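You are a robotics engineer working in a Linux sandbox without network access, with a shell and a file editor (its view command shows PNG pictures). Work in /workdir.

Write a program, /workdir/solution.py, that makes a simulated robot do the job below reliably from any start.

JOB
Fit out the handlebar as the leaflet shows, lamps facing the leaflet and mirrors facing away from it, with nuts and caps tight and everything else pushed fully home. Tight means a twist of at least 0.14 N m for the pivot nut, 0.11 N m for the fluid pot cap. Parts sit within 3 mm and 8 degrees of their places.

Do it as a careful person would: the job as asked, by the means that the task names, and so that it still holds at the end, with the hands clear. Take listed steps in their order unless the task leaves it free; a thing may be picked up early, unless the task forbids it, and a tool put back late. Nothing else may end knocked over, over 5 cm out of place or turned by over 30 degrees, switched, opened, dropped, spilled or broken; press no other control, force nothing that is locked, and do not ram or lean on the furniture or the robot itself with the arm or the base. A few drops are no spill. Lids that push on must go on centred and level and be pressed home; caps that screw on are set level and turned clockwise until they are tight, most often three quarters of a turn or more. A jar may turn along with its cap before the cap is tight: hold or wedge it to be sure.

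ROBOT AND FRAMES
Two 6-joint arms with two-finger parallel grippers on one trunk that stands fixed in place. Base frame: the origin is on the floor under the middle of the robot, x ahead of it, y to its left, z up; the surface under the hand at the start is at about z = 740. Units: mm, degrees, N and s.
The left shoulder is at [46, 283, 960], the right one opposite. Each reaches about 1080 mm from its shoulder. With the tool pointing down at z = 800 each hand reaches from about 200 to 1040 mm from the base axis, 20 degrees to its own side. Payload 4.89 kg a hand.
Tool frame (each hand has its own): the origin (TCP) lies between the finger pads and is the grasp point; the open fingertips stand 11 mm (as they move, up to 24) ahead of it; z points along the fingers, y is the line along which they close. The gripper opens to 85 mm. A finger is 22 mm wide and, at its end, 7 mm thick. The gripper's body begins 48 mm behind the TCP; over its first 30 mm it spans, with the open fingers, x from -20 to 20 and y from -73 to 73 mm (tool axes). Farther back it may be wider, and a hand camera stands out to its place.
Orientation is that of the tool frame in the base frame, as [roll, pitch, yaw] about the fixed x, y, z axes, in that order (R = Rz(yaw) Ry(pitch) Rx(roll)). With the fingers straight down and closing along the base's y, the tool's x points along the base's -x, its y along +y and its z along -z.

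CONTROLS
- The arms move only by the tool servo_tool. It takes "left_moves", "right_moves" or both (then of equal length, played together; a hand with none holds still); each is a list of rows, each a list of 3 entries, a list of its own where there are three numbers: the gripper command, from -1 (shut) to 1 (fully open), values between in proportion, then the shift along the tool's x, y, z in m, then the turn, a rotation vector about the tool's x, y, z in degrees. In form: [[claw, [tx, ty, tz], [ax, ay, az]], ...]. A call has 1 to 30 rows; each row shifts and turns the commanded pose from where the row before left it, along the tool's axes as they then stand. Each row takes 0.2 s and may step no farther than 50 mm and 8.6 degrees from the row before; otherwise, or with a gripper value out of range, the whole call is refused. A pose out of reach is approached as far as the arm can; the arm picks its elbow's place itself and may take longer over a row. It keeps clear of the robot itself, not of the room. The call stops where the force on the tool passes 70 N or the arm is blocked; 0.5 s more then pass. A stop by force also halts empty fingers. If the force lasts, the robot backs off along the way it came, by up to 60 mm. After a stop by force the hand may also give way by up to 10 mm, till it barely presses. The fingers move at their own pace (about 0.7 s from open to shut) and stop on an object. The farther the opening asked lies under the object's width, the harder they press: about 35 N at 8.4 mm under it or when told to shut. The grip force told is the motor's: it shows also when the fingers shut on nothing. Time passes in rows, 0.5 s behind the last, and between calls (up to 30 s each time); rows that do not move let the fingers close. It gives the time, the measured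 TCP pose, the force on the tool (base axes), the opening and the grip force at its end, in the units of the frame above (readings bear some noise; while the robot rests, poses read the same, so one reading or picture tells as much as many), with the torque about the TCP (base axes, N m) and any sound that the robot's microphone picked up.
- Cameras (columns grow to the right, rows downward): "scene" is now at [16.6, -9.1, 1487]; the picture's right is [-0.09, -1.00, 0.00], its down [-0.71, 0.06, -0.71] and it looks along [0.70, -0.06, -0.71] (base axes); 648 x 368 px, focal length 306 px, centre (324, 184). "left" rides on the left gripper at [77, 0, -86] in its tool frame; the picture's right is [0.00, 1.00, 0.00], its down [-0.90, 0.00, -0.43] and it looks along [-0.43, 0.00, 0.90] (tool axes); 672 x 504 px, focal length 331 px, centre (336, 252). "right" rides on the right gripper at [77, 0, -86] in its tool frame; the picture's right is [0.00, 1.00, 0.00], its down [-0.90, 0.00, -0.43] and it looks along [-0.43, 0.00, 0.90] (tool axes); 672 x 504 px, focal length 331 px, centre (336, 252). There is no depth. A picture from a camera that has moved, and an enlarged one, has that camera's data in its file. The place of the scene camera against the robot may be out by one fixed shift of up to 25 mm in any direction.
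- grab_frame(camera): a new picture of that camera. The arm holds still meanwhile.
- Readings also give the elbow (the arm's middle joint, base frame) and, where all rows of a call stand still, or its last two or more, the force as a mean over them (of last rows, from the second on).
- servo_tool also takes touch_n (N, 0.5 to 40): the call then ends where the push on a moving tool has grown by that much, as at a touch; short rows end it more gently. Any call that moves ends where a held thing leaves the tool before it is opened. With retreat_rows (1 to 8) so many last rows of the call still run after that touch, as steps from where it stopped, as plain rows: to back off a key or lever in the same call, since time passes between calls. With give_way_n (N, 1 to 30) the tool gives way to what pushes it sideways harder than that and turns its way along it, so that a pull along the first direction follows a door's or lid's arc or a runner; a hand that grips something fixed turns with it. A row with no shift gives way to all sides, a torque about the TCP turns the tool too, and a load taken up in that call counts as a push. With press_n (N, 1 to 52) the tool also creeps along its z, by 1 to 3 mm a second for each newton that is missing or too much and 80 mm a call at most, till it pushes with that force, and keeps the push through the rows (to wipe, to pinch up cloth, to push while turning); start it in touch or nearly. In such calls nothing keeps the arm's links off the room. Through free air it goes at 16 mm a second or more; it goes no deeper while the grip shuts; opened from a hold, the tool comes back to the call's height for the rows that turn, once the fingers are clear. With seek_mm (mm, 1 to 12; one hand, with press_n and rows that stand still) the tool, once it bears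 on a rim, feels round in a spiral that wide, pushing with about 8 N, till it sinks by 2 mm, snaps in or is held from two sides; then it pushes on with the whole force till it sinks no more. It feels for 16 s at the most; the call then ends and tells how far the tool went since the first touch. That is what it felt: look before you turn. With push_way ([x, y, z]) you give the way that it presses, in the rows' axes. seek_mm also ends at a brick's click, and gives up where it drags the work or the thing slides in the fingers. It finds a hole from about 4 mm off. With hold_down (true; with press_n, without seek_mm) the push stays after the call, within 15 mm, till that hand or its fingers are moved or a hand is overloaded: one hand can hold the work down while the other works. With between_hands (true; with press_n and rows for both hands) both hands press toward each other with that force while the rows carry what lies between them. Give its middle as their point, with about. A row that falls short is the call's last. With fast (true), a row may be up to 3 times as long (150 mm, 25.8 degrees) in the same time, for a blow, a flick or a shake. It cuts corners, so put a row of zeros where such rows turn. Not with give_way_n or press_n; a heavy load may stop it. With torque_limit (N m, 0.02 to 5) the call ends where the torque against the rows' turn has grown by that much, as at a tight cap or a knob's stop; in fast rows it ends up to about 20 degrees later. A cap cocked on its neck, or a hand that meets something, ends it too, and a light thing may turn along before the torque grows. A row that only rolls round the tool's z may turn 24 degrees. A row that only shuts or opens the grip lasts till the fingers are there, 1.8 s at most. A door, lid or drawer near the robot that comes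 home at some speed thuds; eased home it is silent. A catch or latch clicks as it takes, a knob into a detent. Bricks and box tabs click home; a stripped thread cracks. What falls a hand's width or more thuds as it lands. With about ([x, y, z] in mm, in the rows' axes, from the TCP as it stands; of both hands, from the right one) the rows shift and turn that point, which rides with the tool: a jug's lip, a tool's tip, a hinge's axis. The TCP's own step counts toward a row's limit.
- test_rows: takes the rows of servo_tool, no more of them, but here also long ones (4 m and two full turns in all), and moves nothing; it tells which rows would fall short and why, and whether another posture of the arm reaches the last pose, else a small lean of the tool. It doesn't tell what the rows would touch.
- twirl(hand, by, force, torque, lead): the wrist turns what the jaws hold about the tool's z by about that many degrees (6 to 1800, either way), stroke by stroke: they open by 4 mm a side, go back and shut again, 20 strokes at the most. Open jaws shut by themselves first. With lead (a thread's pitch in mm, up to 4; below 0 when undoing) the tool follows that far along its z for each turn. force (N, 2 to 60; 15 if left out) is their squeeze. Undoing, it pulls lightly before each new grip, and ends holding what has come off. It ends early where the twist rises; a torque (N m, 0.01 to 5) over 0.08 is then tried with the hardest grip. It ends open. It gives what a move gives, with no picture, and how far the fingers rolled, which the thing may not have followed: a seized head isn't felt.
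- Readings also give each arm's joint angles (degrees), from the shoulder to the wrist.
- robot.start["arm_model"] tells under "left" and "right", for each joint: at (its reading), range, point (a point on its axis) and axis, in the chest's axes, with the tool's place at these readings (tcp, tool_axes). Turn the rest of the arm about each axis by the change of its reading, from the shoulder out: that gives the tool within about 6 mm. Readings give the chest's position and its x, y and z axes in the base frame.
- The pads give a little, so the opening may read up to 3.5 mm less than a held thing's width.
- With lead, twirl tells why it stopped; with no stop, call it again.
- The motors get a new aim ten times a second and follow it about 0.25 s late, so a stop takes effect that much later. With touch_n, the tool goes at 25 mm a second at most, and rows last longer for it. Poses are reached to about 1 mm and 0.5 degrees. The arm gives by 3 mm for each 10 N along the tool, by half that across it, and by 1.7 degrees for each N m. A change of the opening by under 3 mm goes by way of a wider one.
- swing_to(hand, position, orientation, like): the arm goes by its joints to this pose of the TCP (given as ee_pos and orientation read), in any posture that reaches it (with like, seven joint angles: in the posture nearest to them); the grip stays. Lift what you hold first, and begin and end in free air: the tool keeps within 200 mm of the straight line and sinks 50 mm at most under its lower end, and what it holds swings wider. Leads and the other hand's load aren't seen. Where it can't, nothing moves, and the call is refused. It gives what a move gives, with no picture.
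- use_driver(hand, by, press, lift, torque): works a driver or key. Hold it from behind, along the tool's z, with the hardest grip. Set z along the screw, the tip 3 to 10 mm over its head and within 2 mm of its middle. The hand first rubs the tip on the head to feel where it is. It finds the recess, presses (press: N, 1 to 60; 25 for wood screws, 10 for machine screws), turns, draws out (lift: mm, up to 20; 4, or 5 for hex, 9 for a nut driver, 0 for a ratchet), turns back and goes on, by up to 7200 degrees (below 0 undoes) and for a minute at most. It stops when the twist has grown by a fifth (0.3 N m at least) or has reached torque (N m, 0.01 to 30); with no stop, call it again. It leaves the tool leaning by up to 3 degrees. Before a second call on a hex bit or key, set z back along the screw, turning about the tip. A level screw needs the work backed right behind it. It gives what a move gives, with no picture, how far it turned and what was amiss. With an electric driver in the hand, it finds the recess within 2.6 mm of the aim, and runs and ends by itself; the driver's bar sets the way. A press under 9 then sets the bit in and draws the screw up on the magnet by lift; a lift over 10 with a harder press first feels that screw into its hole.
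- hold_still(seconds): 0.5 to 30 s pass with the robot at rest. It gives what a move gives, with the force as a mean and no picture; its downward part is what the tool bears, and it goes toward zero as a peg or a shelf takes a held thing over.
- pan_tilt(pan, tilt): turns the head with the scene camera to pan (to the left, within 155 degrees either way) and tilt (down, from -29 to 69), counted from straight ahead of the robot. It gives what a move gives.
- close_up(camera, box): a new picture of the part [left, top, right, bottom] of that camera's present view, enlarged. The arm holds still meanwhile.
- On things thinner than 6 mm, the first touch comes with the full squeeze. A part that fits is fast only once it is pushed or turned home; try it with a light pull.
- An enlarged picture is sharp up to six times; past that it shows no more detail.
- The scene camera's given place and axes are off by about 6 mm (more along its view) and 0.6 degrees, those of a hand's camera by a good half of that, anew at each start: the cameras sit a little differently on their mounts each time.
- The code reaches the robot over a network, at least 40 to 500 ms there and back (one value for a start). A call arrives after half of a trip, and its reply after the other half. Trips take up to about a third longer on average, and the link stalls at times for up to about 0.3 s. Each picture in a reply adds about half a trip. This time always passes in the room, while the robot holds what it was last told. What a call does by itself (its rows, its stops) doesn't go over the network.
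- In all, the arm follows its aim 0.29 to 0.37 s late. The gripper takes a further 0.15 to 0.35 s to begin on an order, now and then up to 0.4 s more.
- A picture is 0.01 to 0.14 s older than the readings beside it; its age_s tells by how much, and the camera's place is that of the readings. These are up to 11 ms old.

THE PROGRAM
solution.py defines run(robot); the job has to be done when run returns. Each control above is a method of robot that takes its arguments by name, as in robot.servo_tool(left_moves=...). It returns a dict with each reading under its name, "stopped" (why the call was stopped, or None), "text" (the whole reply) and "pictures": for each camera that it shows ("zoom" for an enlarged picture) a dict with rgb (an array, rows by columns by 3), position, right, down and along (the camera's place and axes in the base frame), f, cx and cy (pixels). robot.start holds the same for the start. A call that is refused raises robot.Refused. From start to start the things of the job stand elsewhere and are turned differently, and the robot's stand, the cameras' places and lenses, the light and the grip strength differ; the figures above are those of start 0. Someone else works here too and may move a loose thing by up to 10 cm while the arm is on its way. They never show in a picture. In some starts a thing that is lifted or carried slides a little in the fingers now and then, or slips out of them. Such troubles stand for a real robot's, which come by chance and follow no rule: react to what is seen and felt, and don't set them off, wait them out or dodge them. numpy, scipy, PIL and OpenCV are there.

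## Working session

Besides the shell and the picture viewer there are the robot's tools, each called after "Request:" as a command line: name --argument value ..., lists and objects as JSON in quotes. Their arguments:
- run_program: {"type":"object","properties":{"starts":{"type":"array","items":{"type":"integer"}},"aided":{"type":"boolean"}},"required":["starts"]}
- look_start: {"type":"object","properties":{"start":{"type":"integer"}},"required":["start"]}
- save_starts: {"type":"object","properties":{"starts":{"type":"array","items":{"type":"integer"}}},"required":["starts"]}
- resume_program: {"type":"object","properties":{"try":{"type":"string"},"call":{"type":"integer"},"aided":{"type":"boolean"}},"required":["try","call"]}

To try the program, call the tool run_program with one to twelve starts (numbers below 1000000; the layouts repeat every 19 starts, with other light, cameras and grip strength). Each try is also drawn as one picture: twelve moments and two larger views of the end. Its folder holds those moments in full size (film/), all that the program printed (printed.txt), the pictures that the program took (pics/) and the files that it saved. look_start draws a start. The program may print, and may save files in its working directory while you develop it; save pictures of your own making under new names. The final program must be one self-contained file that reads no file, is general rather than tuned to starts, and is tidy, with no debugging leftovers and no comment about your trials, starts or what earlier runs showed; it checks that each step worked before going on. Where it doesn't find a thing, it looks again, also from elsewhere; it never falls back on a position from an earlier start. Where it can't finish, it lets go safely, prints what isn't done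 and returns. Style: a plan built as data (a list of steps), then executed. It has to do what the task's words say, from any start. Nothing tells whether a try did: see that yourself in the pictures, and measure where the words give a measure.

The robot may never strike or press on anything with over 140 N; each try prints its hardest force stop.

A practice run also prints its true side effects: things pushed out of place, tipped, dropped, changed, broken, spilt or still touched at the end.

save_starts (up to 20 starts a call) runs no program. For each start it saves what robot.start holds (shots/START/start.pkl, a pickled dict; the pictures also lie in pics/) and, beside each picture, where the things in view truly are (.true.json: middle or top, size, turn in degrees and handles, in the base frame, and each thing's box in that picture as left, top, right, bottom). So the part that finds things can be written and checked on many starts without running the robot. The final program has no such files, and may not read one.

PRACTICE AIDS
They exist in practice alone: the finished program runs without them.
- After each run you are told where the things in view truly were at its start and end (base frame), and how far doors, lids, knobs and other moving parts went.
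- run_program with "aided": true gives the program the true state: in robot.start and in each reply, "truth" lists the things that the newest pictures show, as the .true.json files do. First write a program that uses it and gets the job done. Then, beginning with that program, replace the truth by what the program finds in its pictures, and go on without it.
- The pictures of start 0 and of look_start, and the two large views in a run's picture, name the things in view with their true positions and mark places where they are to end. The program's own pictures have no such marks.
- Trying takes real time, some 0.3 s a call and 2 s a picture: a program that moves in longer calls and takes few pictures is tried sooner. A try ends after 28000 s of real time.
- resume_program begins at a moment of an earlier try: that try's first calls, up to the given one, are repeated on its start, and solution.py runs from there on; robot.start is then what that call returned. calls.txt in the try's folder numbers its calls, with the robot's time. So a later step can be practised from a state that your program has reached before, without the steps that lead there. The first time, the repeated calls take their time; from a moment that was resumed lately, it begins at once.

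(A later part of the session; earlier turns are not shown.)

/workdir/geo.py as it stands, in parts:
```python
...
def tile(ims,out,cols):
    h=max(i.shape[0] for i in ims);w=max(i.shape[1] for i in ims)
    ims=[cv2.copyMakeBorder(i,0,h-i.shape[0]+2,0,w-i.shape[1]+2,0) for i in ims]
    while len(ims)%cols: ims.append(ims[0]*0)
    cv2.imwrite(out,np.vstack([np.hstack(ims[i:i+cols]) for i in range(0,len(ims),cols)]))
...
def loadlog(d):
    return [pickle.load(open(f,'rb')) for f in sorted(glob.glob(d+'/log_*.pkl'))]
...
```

```bash
cd /workdir; ls; ls runs; cat explib.py; cat ex2.py; cat geo.py
```

```text
ba.py
cal0.pkl
calrun.py
data
ex2.py
explib.py
gen.py
geo.py
kin.py
mont.py
pics
runs
shots
solution.py
start0
tri.py
views.txt
zoomrun.py
002_start1
003_start0
004_start0
005_start0
006_start0
007_start0
008_start0
009_start0
010_start0
011_start0
011_start10
011_start12
011_start17
011_start5
011_start8
012_start0
import numpy as np, pickle, time
from scipy.spatial.transform import Rotation as Rot
CAM_P=np.array([77.,0,-86])
CAM_R=np.array([[0,1,0],[-0.9029,0,-0.43],[-0.43,0,0.9029]]).T
def unit(v):
    v=np.asarray(v,float); return v/np.linalg.norm(v)
def cam_pose(eye,target,down):
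    a=unit(np.subtract(target,eye)); d=unit(np.asarray(down,float)-a*np.dot(a,down)); r=np.cross(d,a)
    Rc=np.array([r,d,a]).T
    R=Rc@CAM_R.T
    return np.asarray(eye,float)-R@CAM_P,R
def rpy(R): return [float(x) for x in Rot.from_matrix(R).as_euler('xyz',degrees=True)]
def look(robot,hand,eye,target,down=(1,0,0),zooms=(),tag=''):
    p,R=cam_pose(eye,target,down)
    try:
        r=robot.swing_to(hand=hand,position=[float(x) for x in p],orientation=rpy(R))
    except robot.Refused as e:
        print('refused',tag,e); return
    print(tag,np.round(p),r[hand+'_ee_pos'],r[hand+'_joint angles'],r['stopped'])
    r=robot.grab_frame(camera=hand)
    names=[(t['name'],t['centre'],t['size'],t['yaw'],t['tilt'],{k:v for k,v in t.items() if k not in('name','centre','size','yaw','tilt')}) for t in r.get('truth',[])]
    for n in names:
        if n[:2] not in SEEN: SEEN.append(n[:2]); print('   ',n)
    for b in zooms:
        r=robot.close_up(camera=hand,box=list(b))
    return r
SEEN=[]
class Arm:
    def __init__(s,robot,hand):
        s.robot=robot;s.hand=hand;s.claw=1.0;s.take(robot.start)
    def take(s,r):
        s.r=r;s.p=np.array(r[s.hand+'_ee_pos'],float);s.R=Rot.from_euler('xyz',r[s.hand+'_orientation'],degrees=True).as_matrix();return r
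    def rows(s,p,R,step=40,turn=8,p0=None,R0=None):
        p0=s.p if p0 is None else p0;R0=s.R if R0 is None else R0
        rv=Rot.from_matrix(R0.T@R).as_rotvec();d=np.asarray(p,float)-p0
        n=int(max(1,np.ceil(np.linalg.norm(d)/step),np.ceil(np.degrees(np.linalg.norm(rv))/turn)))
        out=[]
        for i in range(n):
            Ri=R0@Rot.from_rotvec(rv*i/n).as_matrix()
            out.append([s.claw,[float(x) for x in Ri.T@d/n/1000],[float(x) for x in np.degrees(rv)/n]])
        return out
    def servo(s,rows,**k):
        for i in range(0,len(rows),30):
            r=s.take(s.robot.servo_tool(**{s.hand+'_moves':rows[i:i+30]},**k))
            if r['stopped']: break
        return r
    def go(s,p,R=None,step=40,turn=8,still=0,**k):
        R=s.R if R is None else R
        return s.servo(s.rows(p,R,step,turn)+[[s.claw,[0,0,0],[0,0,0]]]*still,**k)
    def look(s,eye,target,down=(1,0,0),zooms=(),tag=''):
        p,R=cam_pose(eye,target,down)
        r=s.go(p,R,still=1)
        print(tag,np.round(p,1),s.p,round(np.degrees(Rot.from_matrix(R.T@s.R).magnitude()),2),r['stopped'],list(r.get('pictures',{})))
        r=s.robot.grab_frame(camera=s.hand)
        for b in zooms: s.robot.close_up(camera=s.hand,box=list(b))
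def Rz(a): return Rot.from_euler('z',a,degrees=True).as_matrix()
DOWN=np.diag([-1.,1,-1])
def zoom_at(robot,hand,p,R,X,rad):
    Rc=R@CAM_R;q=(np.asarray(X,float)-(p+R@CAM_P))@Rc
    u=q[0]/q[2]*331.4+336+(8 if hand=='right' else 0);v=q[1]/q[2]*331.4+252;h=max(42,rad*331.4/q[2]);w=h*4/3
    u=np.clip(u,w,672-w);v=np.clip(v,h,504-h)
    return robot.close_up(camera=hand,box=[int(u-w),int(v-h),int(u+w),int(v+h)])['pictures']['zoom']
def view(target,dist,elev,az):
    d=np.array([np.cos(np.radians(elev))*np.cos(np.radians(az)),np.cos(np.radians(elev))*np.sin(np.radians(az)),-np.sin(np.radians(elev))])
    eye=np.array(target)-dist*d
    down=Rz(az)@np.array([np.sin(np.radians(elev)),0,np.cos(np.radians(elev))])
    return cam_pose(eye,target,down)
import numpy as np, pickle, time
from scipy.spatial.transform import Rotation as Rot
def Rz(a): return Rot.from_euler('z',a,degrees=True).as_matrix()
def Ry(a): return Rot.from_euler('y',a,degrees=True).as_matrix()
DOWN=np.diag([-1.,1,-1])
LOG=[]
def lead(w): return 11+np.sqrt(57.15**2-(w/2-5)**2)-43.8
class Arm:
    def __init__(s,robot,hand):
        s.robot=robot;s.hand=hand;s.take(robot.start);s.claw=1.0 if s.grip<10 else -1.0;s.sync()
    def sync(s): s.cp=s.p.copy();s.cR=s.R.copy()
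    def take(s,r):
        h=s.hand;s.r=r;s.p=np.array(r[h+'_ee_pos'],float);s.R=Rot.from_euler('xyz',r[h+'_orientation'],degrees=True).as_matrix()
        s.F=np.array(r[h+'_force']);s.M=np.array(r[h+'_moment']);s.gap=r[h+'_finger_gap'];s.grip=r[h+'_finger_force'];return r
    def say(s,tag):
        r=s.r;h=s.hand
        ex={k:v for k,v in r.items() if not k.startswith(('left','right','chest','head')) and k not in('text','pictures','truth','time','stopped')}
        print(f"{r['time']} {tag}: p{s.p.tolist()} o{r[h+'_orientation']} F{s.F.tolist()} M{s.M.tolist()} gap {s.gap}/{s.grip}",r['stopped'] or '',ex or '')
    def servo(s,rows,**k):
        for i in range(0,len(rows),30):
            r=s.take(s.robot.servo_tool(**{s.hand+'_moves':rows[i:i+30]},**k))
            if r['stopped']: break
        if r['stopped'] or 'press_n' in k: s.sync()
        return r
    def rows(s,p,R=None,step=40,turn=8):
        R=s.cR if R is None else R;p=np.array(p,float)
        rv=Rot.from_matrix(s.cR.T@R).as_rotvec();d=p-s.cp
        n=int(max(1,np.ceil(np.linalg.norm(d)/step),np.ceil(np.degrees(np.linalg.norm(rv))/turn)))
        out=[[s.claw,[float(x) for x in (s.cR@Rot.from_rotvec(rv*i/n).as_matrix()).T@d/n/1000],[float(x) for x in np.degrees(rv)/n]] for i in range(n)]
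        s.cp=p;s.cR=R;return out
    def still(s,n): return [[s.claw,[0,0,0],[0,0,0]]]*n
    def go(s,p,R=None,step=40,tag=None,still=0,**k):
        r=s.servo(s.rows(p,R,step)+s.still(still),**k)
        if tag or r['stopped']: s.say(tag or 'go')
        return r
    def jaw(s,w,tag=None):
        s.claw=float(np.clip(2*w/85-1,-1,1));s.servo(s.still(1))
        if tag: s.say(tag)
    def press(s,n,way=None,tag='press',rows=3,**k):
        if way is not None: k['push_way']=[float(x) for x in s.cR.T@np.array(way,float)]
        s.servo(s.still(rows),press_n=n,**k);s.say(tag)
    def shot(s,tag):
        g=s.robot.grab_frame(camera=s.hand);LOG.append(dict(hand=s.hand,name=tag,p=s.p,R=s.R,gap=s.gap,pic=g['pictures'][s.hand]))
        pickle.dump(LOG[-1],open('log_%03d.pkl'%len(LOG),'wb'))
    def pick(s,name,c,R,w,tipz,safe=950,op=16):
        s.claw=float(np.clip(2*(w+op)/85-1,-1,1))
        tcp=np.array([c[0],c[1],tipz+lead(w)])
        s.go([s.cp[0],s.cp[1],max(safe,s.cp[2])]);s.go([c[0],c[1],safe],R);s.go(tcp+[0,0,70]);s.sync();s.shot(name+' above')
        s.go(tcp+[0,0,15],step=15);s.go(tcp,step=5,touch_n=6,tag=name+' down');s.jaw(0,'shut');s.shot(name+' held0')
        off=s.p-np.array(c);off[0]=0
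        s.go(s.cp+[0,0,25],step=5,tag='lift');s.go([c[0],c[1],safe]);s.shot(name+' held1')
        return off
def scene(robot,X,rad,tag):
    c=robot.start.get('pictures',{}).get('scene') or SC[0]
    q=(np.array(X)-c['position'])@np.array([c['right'],c['down'],c['along']]).T
    u=q[0]/q[2]*c['f']+324;v=q[1]/q[2]*c['f']+184;h=max(31,rad*c['f']/q[2]);w=h*648/368
    robot.close_up(camera='scene',box=[int(u-w),int(v-h),int(u+w),int(v+h)])
SC=[{"position": [16.6, -9.1, 1487.0], "right": [-0.0884, -0.9961, 0.0], "down": [-0.7057, 0.0626, -0.7058], "along": [0.703, -0.0624, -0.7084], "f": 306.2}]
import pickle,numpy as np,cv2,json,glob
from scipy.spatial.transform import Rotation as Rot
cal=pickle.load(open('/workdir/cal0.pkl','rb'))
class V:
    def __init__(s,c,hand,x=None):
        x=cal[hand,6] if x is None else x
        R=Rot.from_matrix(np.array([c['right'],c['down'],c['along']]).T).as_matrix()
        s.p=np.array(c['position'])+R@x[:3];s.R=R@Rot.from_rotvec(x[3:6]).as_matrix();s.f=c['f'];s.c=np.array([c['cx'],c['cy']]);s.rgb=c['rgb']
    def proj(s,X):
        q=(np.asarray(X,float)-s.p)@s.R;return q[...,:2]/q[...,2:]*s.f+s.c
    def ray(s,u,v):
        d=s.R@np.array([(u-s.c[0])/s.f,(v-s.c[1])/s.f,1]);return d/np.linalg.norm(d)
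    def onz(s,u,v,z,ax=2):
        d=s.ray(u,v);return s.p+d*(z-s.p[ax])/d[ax]
    def sample(s,X):
        uv=(s.proj(X)-0.5).astype(np.float32);return cv2.remap(s.rgb,uv[...,0],uv[...,1],cv2.INTER_CUBIC)
def load(f,hand,x=None):
    c=json.load(open(f.replace('.png','.json')));c['rgb']=cv2.imread(f)[:,:,::-1].copy();return V(c,hand,x)
def tri(obs):
    A=np.zeros((3,3));b=np.zeros(3);rs=[]
    for c,u,v in obs:
        d=c.ray(u,v);M=np.eye(3)-np.outer(d,d);A+=M;b+=M@c.p;rs.append((M,c.p))
    x=np.linalg.solve(A,b);return x.round(1),[round(float(np.linalg.norm(M@(x-p))),2) for M,p in rs]
def grid(x0,x1,y0,y1,z,s):
    xs=x1-(np.arange(int((x1-x0)*s))+.5)/s;ys=y1-(np.arange(int((y1-y0)*s))+.5)/s
    X,Y=np.meshgrid(xs,ys,indexing='ij');return np.dstack([X,Y,np.full_like(X,z)])
def gam(im,g): return (255*(im/255.)**g).astype(np.uint8)
def ortho(v,x0,x1,y0,y1,z,s=8,g=0.6,tick=10,label=''):
    im=gam(v.sample(grid(x0,x1,y0,y1,z,s)),g)[:,:,::-1].copy()
    for x in np.arange(np.ceil(x0/tick)*tick,x1,tick):
        r=int((x1-x)*s);cv2.line(im,(0,r),(8,r),(0,255,0));cv2.putText(im,'%d'%x,(9,r+4),0,0.35,(0,200,0))
        for y in np.arange(np.ceil(y0/tick)*tick,y1,tick): cv2.circle(im,(int((y1-y)*s),r),1,(0,0,255),-1)
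    for y in np.arange(np.ceil(y0/tick)*tick,y1,tick):
        c=int((y1-y)*s);cv2.line(im,(c,0),(c,8),(0,255,0));cv2.putText(im,'%d'%y,(c-12,20),0,0.35,(0,200,0))
    cv2.putText(im,label,(40,im.shape[0]-6),0,0.5,(0,255,255))
    return im
def sweep(vs,x0,x1,y0,y1,zs):
    sc=[]
    for z in zs:
        G=grid(x0,x1,y0,y1,z,3);A=[]
        for v in vs:
            g=np.log(v.sample(G).mean(2).astype(np.float32)+8);g=cv2.GaussianBlur(g,(0,0),1)
            m=np.dstack([cv2.Sobel(g,-1,1,0),cv2.Sobel(g,-1,0,1)]);m=np.hypot(m[...,0],m[...,1]);m=np.minimum(m,np.percentile(m,95));m-=m.mean();A.append(m.ravel()/(np.linalg.norm(m)+1e-9))
        A=np.array(A);C=A@A.T;sc.append((C.sum()-len(A))/len(A)/(len(A)-1))
    return zs[int(np.argmax(sc))],round(max(sc),2)
def tile(ims,out,cols):
    h=max(i.shape[0] for i in ims);w=max(i.shape[1] for i in ims)
    ims=[cv2.copyMakeBorder(i,0,h-i.shape[0]+2,0,w-i.shape[1]+2,0) for i in ims]
    while len(ims)%cols: ims.append(ims[0]*0)
    cv2.imwrite(out,np.vstack([np.hstack(ims[i:i+cols]) for i in range(0,len(ims),cols)]))
def plane(v,ax,val,r0,r1,s=7,g=0.6,tick=10,label=''):
    """ax: 'x' -> rows z, cols -y ; 'y' -> rows z, cols x ; 'z' -> rows x, cols -y"""
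    a=r0[1]-(np.arange(int((r0[1]-r0[0])*s))+.5)/s
    b=(np.arange(int((r1[1]-r1[0])*s))+.5)/s
    b=r1[0]+b if ax=='y' else r1[1]-b
    A,B=np.meshgrid(a,b,indexing='ij');C=np.full_like(A,val)
    X=np.dstack({'x':[C,B,A],'y':[B,C,A],'z':[A,B,C]}[ax])
    im=gam(v.sample(X),g)[:,:,::-1].copy()
    col=lambda y:int((y-r1[0])*s) if ax=='y' else int((r1[1]-y)*s)
    for x in np.arange(np.ceil(r0[0]/tick)*tick,r0[1],tick):
        r=int((r0[1]-x)*s);cv2.putText(im,'%d'%x,(1,r+4),0,0.35,(0,160,0))
        for y in np.arange(np.ceil(r1[0]/tick)*tick,r1[1],tick): cv2.circle(im,(col(y),r),1,(0,0,255),-1)
    for y in np.arange(np.ceil(r1[0]/tick)*tick,r1[1],tick): cv2.putText(im,'%d'%y,(col(y)-12,10),0,0.35,(0,160,0))
    cv2.putText(im,f'{label} {ax}={val}',(30,im.shape[0]-6),0,0.5,(255,0,255))
    return im

def loadlog(d):
    return [pickle.load(open(f,'rb')) for f in sorted(glob.glob(d+'/log_*.pkl'))]
def strip(L,out='/tmp/m.png',cols=6,box=(120,470,170,520)):
    ims=[]
    for e in L:
        im=gam(e['pic']['rgb'][box[0]:box[1],box[2]:box[3],::-1],0.7).copy();cv2.putText(im,e['name'],(3,14),0,.5,(255,0,255));ims.append(im)
    tile(ims,out,cols)
```

```bash
cd /workdir; cat ba.py; cat calrun.py; cat kin.py; ls runs/011_start0; ls shots/0 shots/0/pics; cat shots/0/pics/000_scene.true.json | head -c 5000
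```

```text
import pickle,numpy as np,cv2,itertools,sys
from scipy.spatial.transform import Rotation as Rot
from scipy.optimize import least_squares
log=pickle.load(open('runs/008_start0/ba0.pkl','rb'))
sift=cv2.SIFT_create(3000,contrastThreshold=0.015)
mask=np.full((504,672),255,np.uint8)
cv2.fillPoly(mask,[np.array([[0,380],[130,370],[195,295],[245,295],[245,450],[440,450],[440,295],[500,295],[560,370],[672,380],[672,504],[0,504]])],0)
out={}
for hand in ('right','left'):
    E=[e for e in log if e['hand']==hand]
    F=[]
    for e in E:
        c=e['pic'];g=cv2.cvtColor(c['rgb'],cv2.COLOR_RGB2GRAY)
        k,d=sift.detectAndCompute(g,mask)
        F.append((np.array([x.pt for x in k])-0.25+0.5,d,np.array(c['position']),np.array([c['right'],c['down'],c['along']]).T))
    M=[]
    bf=cv2.BFMatcher()
    for i,j in itertools.combinations(range(len(E)),2):
        for a,b in bf.knnMatch(F[i][1],F[j][1],k=2):
            if a.distance<0.65*b.distance: M.append((i,j,*F[i][0][a.queryIdx],*F[j][0][a.trainIdx]))
    M=np.array(M);I=M[:,0].astype(int);J=M[:,1].astype(int)
    P=np.array([f[2] for f in F]);R=Rot.from_matrix(np.array([f[3] for f in F])).as_matrix()
    def rays(x,idx,uv):
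        q=(uv-[336+x[8],252+x[9]])/(331.4*(1+x[6]));q=q*(1+x[7]*(q**2).sum(1,keepdims=True))
        d=np.c_[q,np.ones(len(q))]@Rot.from_rotvec(x[3:6]).as_matrix().T
        d=np.einsum('nij,nj->ni',R[idx],d);return P[idx]+R[idx]@x[:3],d/np.linalg.norm(d,axis=1,keepdims=True)
    def res(x,sel,full=False):
        p1,d1=rays(x,I[sel],M[sel,2:4]);p2,d2=rays(x,J[sel],M[sel,4:6])
        n=np.cross(d1,d2);s=np.linalg.norm(n,axis=1);b=p2-p1
        t1=np.einsum('ni,ni->n',np.cross(b,d2),n)/s**2;t2=np.einsum('ni,ni->n',np.cross(b,d1),n)/s**2
        e=np.einsum('ni,ni->n',b,n)/s/np.hypot(t1,t2)*331
        return (e,p1+d1*t1[:,None],t1,t2) if full else e
    x=np.zeros(10);al=np.ones(len(M),bool)
    e,X,t1,t2=res(x,al,True);ok=(t1>80)&(t2>80)&(t1<500)&(t2<500)&(X[:,2]>725)
    for free in ([0,1,2,3,4,5],[0,1,2,3,4,5,6],[0,1,2,3,4,5,6,7],list(range(10))):
        x=np.zeros(10)
        for th in (10,3,1.5):
            sel=ok&(abs(res(x,al))<th)
            def f(y):
                z=np.zeros(10);z[free]=y;return res(z,sel)
            r=least_squares(f,x[free],loss='cauchy',f_scale=th/4,x_scale='jac');x[free]=r.x
        e,X,t1,t2=res(x,sel,True)
        sd=np.sqrt(np.diag(np.linalg.inv(r.jac.T@r.jac)))*np.median(abs(e))*1.5
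        print(hand,sel.sum(),'med',np.median(abs(e)).round(3),x[:3].round(2),np.degrees(x[3:6]).round(3),x[6:].round(4),'sd',sd[:3].round(2),'tablez',np.median(X[(X[:,2]<744),2]).round(2))
        out[hand,len(free)]=x.copy()
pickle.dump(out,open('cal0.pkl','wb'))
import numpy as np, pickle, time
from scipy.spatial.transform import Rotation as Rot
def Rz(a): return Rot.from_euler('z',a,degrees=True).as_matrix()
def Ry(a): return Rot.from_euler('y',a,degrees=True).as_matrix()
DOWN=np.diag([-1.,1,-1])
LOG=[]
def lead(w): return 11+np.sqrt(57.15**2-(w/2-5)**2)-43.8
class Arm:
    def __init__(s,robot,hand):
        s.robot=robot;s.hand=hand;s.take(robot.start);s.claw=1.0 if s.grip<10 else -1.0;s.sync()
    def sync(s): s.cp=s.p.copy();s.cR=s.R.copy()
    def take(s,r):
        h=s.hand;s.r=r;s.p=np.array(r[h+'_ee_pos'],float);s.R=Rot.from_euler('xyz',r[h+'_orientation'],degrees=True).as_matrix()
        s.F=np.array(r[h+'_force']);s.M=np.array(r[h+'_moment']);s.gap=r[h+'_finger_gap'];s.grip=r[h+'_finger_force'];return r
    def say(s,tag):
        r=s.r;h=s.hand
        ex={k:v for k,v in r.items() if not k.startswith(('left','right','chest','head')) and k not in('text','pictures','truth','time','stopped')}
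        print(f"{r['time']} {tag}: p{s.p.tolist()} o{r[h+'_orientation']} F{s.F.tolist()} M{s.M.tolist()} gap {s.gap}/{s.grip}",r['stopped'] or '',ex or '')
    def servo(s,rows,**k):
        for i in range(0,len(rows),30):
            r=s.take(s.robot.servo_tool(**{s.hand+'_moves':rows[i:i+30]},**k))
            if r['stopped']: break
        if r['stopped'] or 'press_n' in k: s.sync()
        return r
    def rows(s,p,R=None,step=40,turn=8):
        R=s.cR if R is None else R;p=np.array(p,float)
        rv=Rot.from_matrix(s.cR.T@R).as_rotvec();d=p-s.cp
        n=int(max(1,np.ceil(np.linalg.norm(d)/step),np.ceil(np.degrees(np.linalg.norm(rv))/turn)))
        out=[[s.claw,[float(x) for x in (s.cR@Rot.from_rotvec(rv*i/n).as_matrix()).T@d/n/1000],[float(x) for x in np.degrees(rv)/n]] for i in range(n)]
        s.cp=p;s.cR=R;return out
    def still(s,n): return [[s.claw,[0,0,0],[0,0,0]]]*n
    def go(s,p,R=None,step=40,tag=None,still=0,**k):
        r=s.servo(s.rows(p,R,step)+s.still(still),**k)
        if tag or r['stopped']: s.say(tag or 'go')
        return r
    def jaw(s,w,tag=None):
        s.claw=float(np.clip(2*w/85-1,-1,1));s.servo(s.still(1))
        if tag: s.say(tag)
    def press(s,n,way=None,tag='press',rows=3,**k):
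        if way is not None: k['push_way']=[float(x) for x in s.cR.T@np.array(way,float)]
        s.servo(s.still(rows),press_n=n,**k);s.say(tag)
    def shot(s,tag):
        g=s.robot.grab_frame(camera=s.hand);LOG.append(dict(hand=s.hand,name=tag,p=s.p,R=s.R,gap=s.gap,pic=g['pictures'][s.hand]))
        pickle.dump(LOG[-1],open('log_%03d.pkl'%len(LOG),'wb'))
    def pick(s,name,c,R,w,tipz,safe=950,op=16):
        s.claw=float(np.clip(2*(w+op)/85-1,-1,1))
        tcp=np.array([c[0],c[1],tipz+lead(w)])
        s.go([s.cp[0],s.cp[1],max(safe,s.cp[2])]);s.go([c[0],c[1],safe],R);s.go(tcp+[0,0,70]);s.sync();s.shot(name+' above')
        s.go(tcp+[0,0,15],step=15);s.go(tcp,step=5,touch_n=6,tag=name+' down');s.jaw(0,'shut');s.shot(name+' held0')
        off=s.p-np.array(c);off[0]=0
        s.go(s.cp+[0,0,25],step=5,tag='lift');s.go([c[0],c[1],safe]);s.shot(name+' held1')
        return off
def scene(robot,X,rad,tag):
    c=robot.start.get('pictures',{}).get('scene') or SC[0]
    q=(np.array(X)-c['position'])@np.array([c['right'],c['down'],c['along']]).T
    u=q[0]/q[2]*c['f']+324;v=q[1]/q[2]*c['f']+184;h=max(31,rad*c['f']/q[2]);w=h*648/368
    robot.close_up(camera='scene',box=[int(u-w),int(v-h),int(u+w),int(v+h)])
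SC=[{"position": [16.6, -9.1, 1487.0], "right": [-0.0884, -0.9961, 0.0], "down": [-0.7057, 0.0626, -0.7058], "along": [0.703, -0.0624, -0.7084], "f": 306.2}]
CAM_P=np.array([77.,0,-86])
CAM_R=np.array([[0,1,0],[-0.9029,0,-0.43],[-0.43,0,0.9029]]).T
def unit(v):
    v=np.asarray(v,float); return v/np.linalg.norm(v)
def cam_pose(eye,target,down):
    a=unit(np.subtract(target,eye)); d=unit(np.asarray(down,float)-a*np.dot(a,down)); r=np.cross(d,a)
    Rc=np.array([r,d,a]).T
    R=Rc@CAM_R.T
    return np.asarray(eye,float)-R@CAM_P,R
def rpy(R): return [float(x) for x in Rot.from_matrix(R).as_euler('xyz',degrees=True)]
def view(target,dist,elev,az):
    d=np.array([np.cos(np.radians(elev))*np.cos(np.radians(az)),np.cos(np.radians(elev))*np.sin(np.radians(az)),-np.sin(np.radians(elev))])
    eye=np.array(target)-dist*d
    down=Rz(az)@np.array([np.sin(np.radians(elev)),0,np.cos(np.radians(elev))])
    return cam_pose(eye,target,down)
def run(robot):
    t0=time.time()
    L=Arm(robot,'left');A=Arm(robot,'right')
    L.go([500,430,1100],DOWN);A.go([500,-510,1100],DOWN)
    robot.pan_tilt(pan=-3,tilt=45)
    LOG.append(dict(hand='scene',name='scene',pic=robot.grab_frame(camera='scene')['pictures']['scene']));pickle.dump(LOG[-1],open('log_001.pkl','wb'))
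    LOG.append(dict(hand='scene',name='scenez',pic=robot.close_up(camera='scene',box=[180,110,468,274])['pictures']['zoom']));pickle.dump(LOG[-1],open('log_002.pkl','wb'))
    for a,sg in ((A,-1),(L,1)):
        a.take(robot.hold_still(seconds=0.5));y=-40
        for i,v in enumerate([((620,y+sg*360,750),330,80,0),((600,y+sg*110,750),330,80,0),((770,y+sg*30,810),290,42,0),((780,y+sg*40,810),280,65,-sg*75),((770,y+sg*30,810),260,68,0),((760,y+sg*50,810),270,62,sg*70),((846,y+sg*380,800),330,50,0)]):
            p,R=view(*v);a.go(p,R,still=1,tag=str(i));a.shot('v%d'%i)
        a.go([500,y+sg*470,1100],DOWN)
    print('real',time.time()-t0)
import numpy as np, pickle
from scipy.spatial.transform import Rotation as Rot
from scipy.optimize import least_squares
S=pickle.load(open('/workdir/shots/0/start.pkl','rb'))
J=[0,1,3,4,5,6]
def fk(hand,q,allp=False):
    m=S['arm_model'][hand]
    R=np.eye(3);t=np.zeros(3);pts=[]
    for j,a in zip(J,q):
        p=np.array(m['point'][j]);ax=np.array(m['axis'][j]);ax=ax/np.linalg.norm(ax)
        pts.append(R@p+t+[0,0,960])
        Rj=Rot.from_rotvec(ax*np.radians(a-m['at'][j])).as_matrix()
        t=t+R@(p-Rj@p);R=R@Rj
    P=R@np.array(m['tcp'])+t+[0,0,960]
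    RR=R@np.array(m['tool_axes']).T
    return (P,RR,pts) if allp else (P,RR)
def ik(hand,p,R,q0=None):
    m=S['arm_model'][hand]
    if q0 is None: q0=[0,25,75,95,90,0]
    def f(q):
        P,RR=fk(hand,q)
        return np.r_[P-p,200*Rot.from_matrix(RR@R.T).as_rotvec()]
    r=least_squares(f,q0)
    return r.x,np.linalg.norm(r.fun)
if __name__=='__main__':
    print(fk('right',[20.6, 37.2, 71.7, 116.9, 93.2, 20.5]))
    D=np.diag([-1.,1,-1])
    for p in ([790,-40,900],[830,-40,900],[830,-40,1050],[830,40,900],[830,-150,1000],[846,-420,1000],[830,100,1000],[790,-40,1150]):
        print(p,*[np.round(x,1) for x in ik('right',np.array(p),D)],*[np.round(x,1) for x in ik('left',np.array(p),D)])
calls.txt
film
film.png
log_001.pkl
log_002.pkl
log_003.pkl
log_004.pkl
log_005.pkl
log_006.pkl
log_007.pkl
log_008.pkl
log_009.pkl
log_010.pkl
log_011.pkl
log_012.pkl
log_013.pkl
log_014.pkl
log_015.pkl
log_016.pkl
pics
printed.txt
solution.py
shots/0:
pics
start.pkl

shots/0/pics:
000_left.json
000_left.png
000_left.true.json
000_right.json
000_right.png
000_right.true.json
000_scene.json
000_scene.png
000_scene.true.json
{"time_s": 0.0, "things": [{"name": "ribbed grip", "centre": [579.0, 258.0, 764.0], "size": [40.0, 40.0, 116.0], "yaw": 180.0, "tilt": 90, "foot_top_z": [742.0, 785.0], "box": [187, 227, 231, 242]}, {"name": "brake lever", "centre": [660.0, 148.0, 755.0], "size": [166.0, 32.0, 12.0], "yaw": 90.0, "tilt": 180, "foot_top_z": [749.0, 761.0], "box": [224, 209, 277, 217]}, {"name": "ribbed grip", "centre": [579.0, -338.0, 764.0], "size": [40.0, 40.0, 116.0], "yaw": 0.0, "tilt": 90, "foot_top_z": [742.0, 785.0], "box": [389, 216, 431, 230]}, {"name": "brake lever", "centre": [651.0, -228.0, 755.0], "size": [166.0, 32.0, 12.0], "yaw": -94.0, "tilt": 0, "foot_top_z": [749.0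, 761.0], "box": [343, 204, 395, 213]}, {"name": "bar-end weight", "centre": [580.0, 376.0, 764.0], "size": [32.0, 32.0, 33.0], "yaw": -180.0, "tilt": 93, "foot_top_z": [747.0, 781.0], "box": [160, 231, 174, 243]}, {"name": "yellow-button switch pod", "centre": [551.0, 126.0, 764.0], "size": [48.0, 48.0, 32.0], "yaw": -167.0, "tilt": 90, "foot_top_z": [740.0, 788.0], "box": [247, 229, 262, 250]}, {"name": "bar-end weight", "centre": [580.0, -456.0, 764.0], "size": [32.0, 32.0, 33.0], "yaw": 0.0, "tilt": 93, "foot_top_z": [747.0, 781.0], "box": [441, 214, 455, 225]}, {"name": "red-button switch pod", "centre": [551.0, -198.0, 766.0], "size": [47.0, 52.0, 32.0], "yaw": -4.0, "tilt": 90, "foot_top_z": [740.0, 792.0], "box": [359, 223, 373, 242]}, {"name": "handlebar mirror", "centre": [846.0, 340.0, 836.0], "size": [96.0, 20.0, 180.0], "yaw": -90.0, "tilt": 0, "foot_top_z": [746.0, 926.0], "box": [171, 135, 205, 177]}, {"name": "pivot nut", "centre": [535.0, 5.0, 750.0], "size": [21.0, 21.0, 20.0], "yaw": -73.0, "tilt": 0, "foot_top_z": [740.0, 760.0], "box": [293, 239, 301, 248]}, {"name": "fluid pot cap", "centre": [635.0, -47.0, 747.0], "size": [31.0, 31.0, 14.0], "yaw": -87.0, "tilt": 0, "foot_top_z": [740.0, 754.0], "box": [308, 212, 318, 222]}, {"name": "indicator lamp", "centre": [659.0, 388.0, 770.0], "size": [32.0, 24.0, 48.0], "yaw": -90.0, "tilt": 0, "foot_top_z": [746.0, 794.0], "box": [162, 208, 175, 220]}, {"name": "handlebar mirror", "centre": [846.0, -420.0, 836.0], "size": [96.0, 20.0, 180.0], "yaw": -90.0, "tilt": 0, "foot_top_z": [746.0, 926.0], "box": [408, 125, 434, 166]}, {"name": "pivot nut", "centre": [634.0, -103.0, 750.0], "size": [21.0, 21.0, 20.0], "yaw": -88.0, "tilt": 0, "foot_top_z": [740.0, 760.0], "box": [328, 212, 334, 220]}, {"name": "fluid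 pot cap", "centre": [612.0, 21.0, 747.0], "size": [31.0, 31.0, 14.0], "yaw": -64.0, "tilt": 0, "foot_top_z": [740.0, 754.0], "box": [286, 219, 296, 230]}, {"name": "indicator lamp", "centre": [659.0, -468.0, 770.0], "size": [32.0, 24.0, 48.0], "yaw": -90.0, "tilt": 0, "foot_top_z": [746.0, 794.0], "box": [438, 192, 450, 203]}]}
```

```bash
cd /workdir; cat > /tmp/v.py <<'E'
from geo import *
L=loadlog('runs/011_start0')
print([(e['hand'],e['name'],e['pic']['rgb'].shape) for e in L])
tile([e['pic']['rgb'][:,:,::-1] for e in L[2:8]],'/tmp/a.png',3)
tile([e['pic']['rgb'][:,:,::-1] for e in L[9:15]],'/tmp/b.png',3)
tile([cv2.resize(e['pic']['rgb'][:,:,::-1],None,fx=1296/e['pic']['rgb'].shape[1],fy=1296/e['pic']['rgb'].shape[1]) for e in L[:2]],'/tmp/c.png',1)
E
PYTHONPATH=. python3 /tmp/v.py
```

```text
Traceback (most recent call last):
  File "/tmp/v.py", line 1, in <module>
    from geo import *
  File "/workdir/geo.py", line 1, in <module>
    import pickle,numpy as np,cv2,json,glob
ModuleNotFoundError: No module named 'cv2'
```

View /tmp/a.png

```text
The path /tmp/a.png does not exist. Please provide a valid path.
```

View /tmp/c.png

```text
The path /tmp/c.png does not exist. Please provide a valid path.
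```

```bash
cd /workdir; python3 /tmp/v.py
```

```text
[('scene', 'scene', (368, 648, 3)), ('scene', 'scenez', (368, 648, 3)), ('right', 'v0', (504, 672, 3)), ('right', 'v1', (504, 672, 3)), ('right', 'v2', (504, 672, 3)), ('right', 'v3', (504, 672, 3)), ('right', 'v4', (504, 672, 3)), ('right', 'v5', (504, 672, 3)), ('right', 'v6', (504, 672, 3)), ('left', 'v0', (504, 672, 3)), ('left', 'v1', (504, 672, 3)), ('left', 'v2', (504, 672, 3)), ('left', 'v3', (504, 672, 3)), ('left', 'v4', (504, 672, 3)), ('left', 'v5', (504, 672, 3)), ('left', 'v6', (504, 672, 3))]
```

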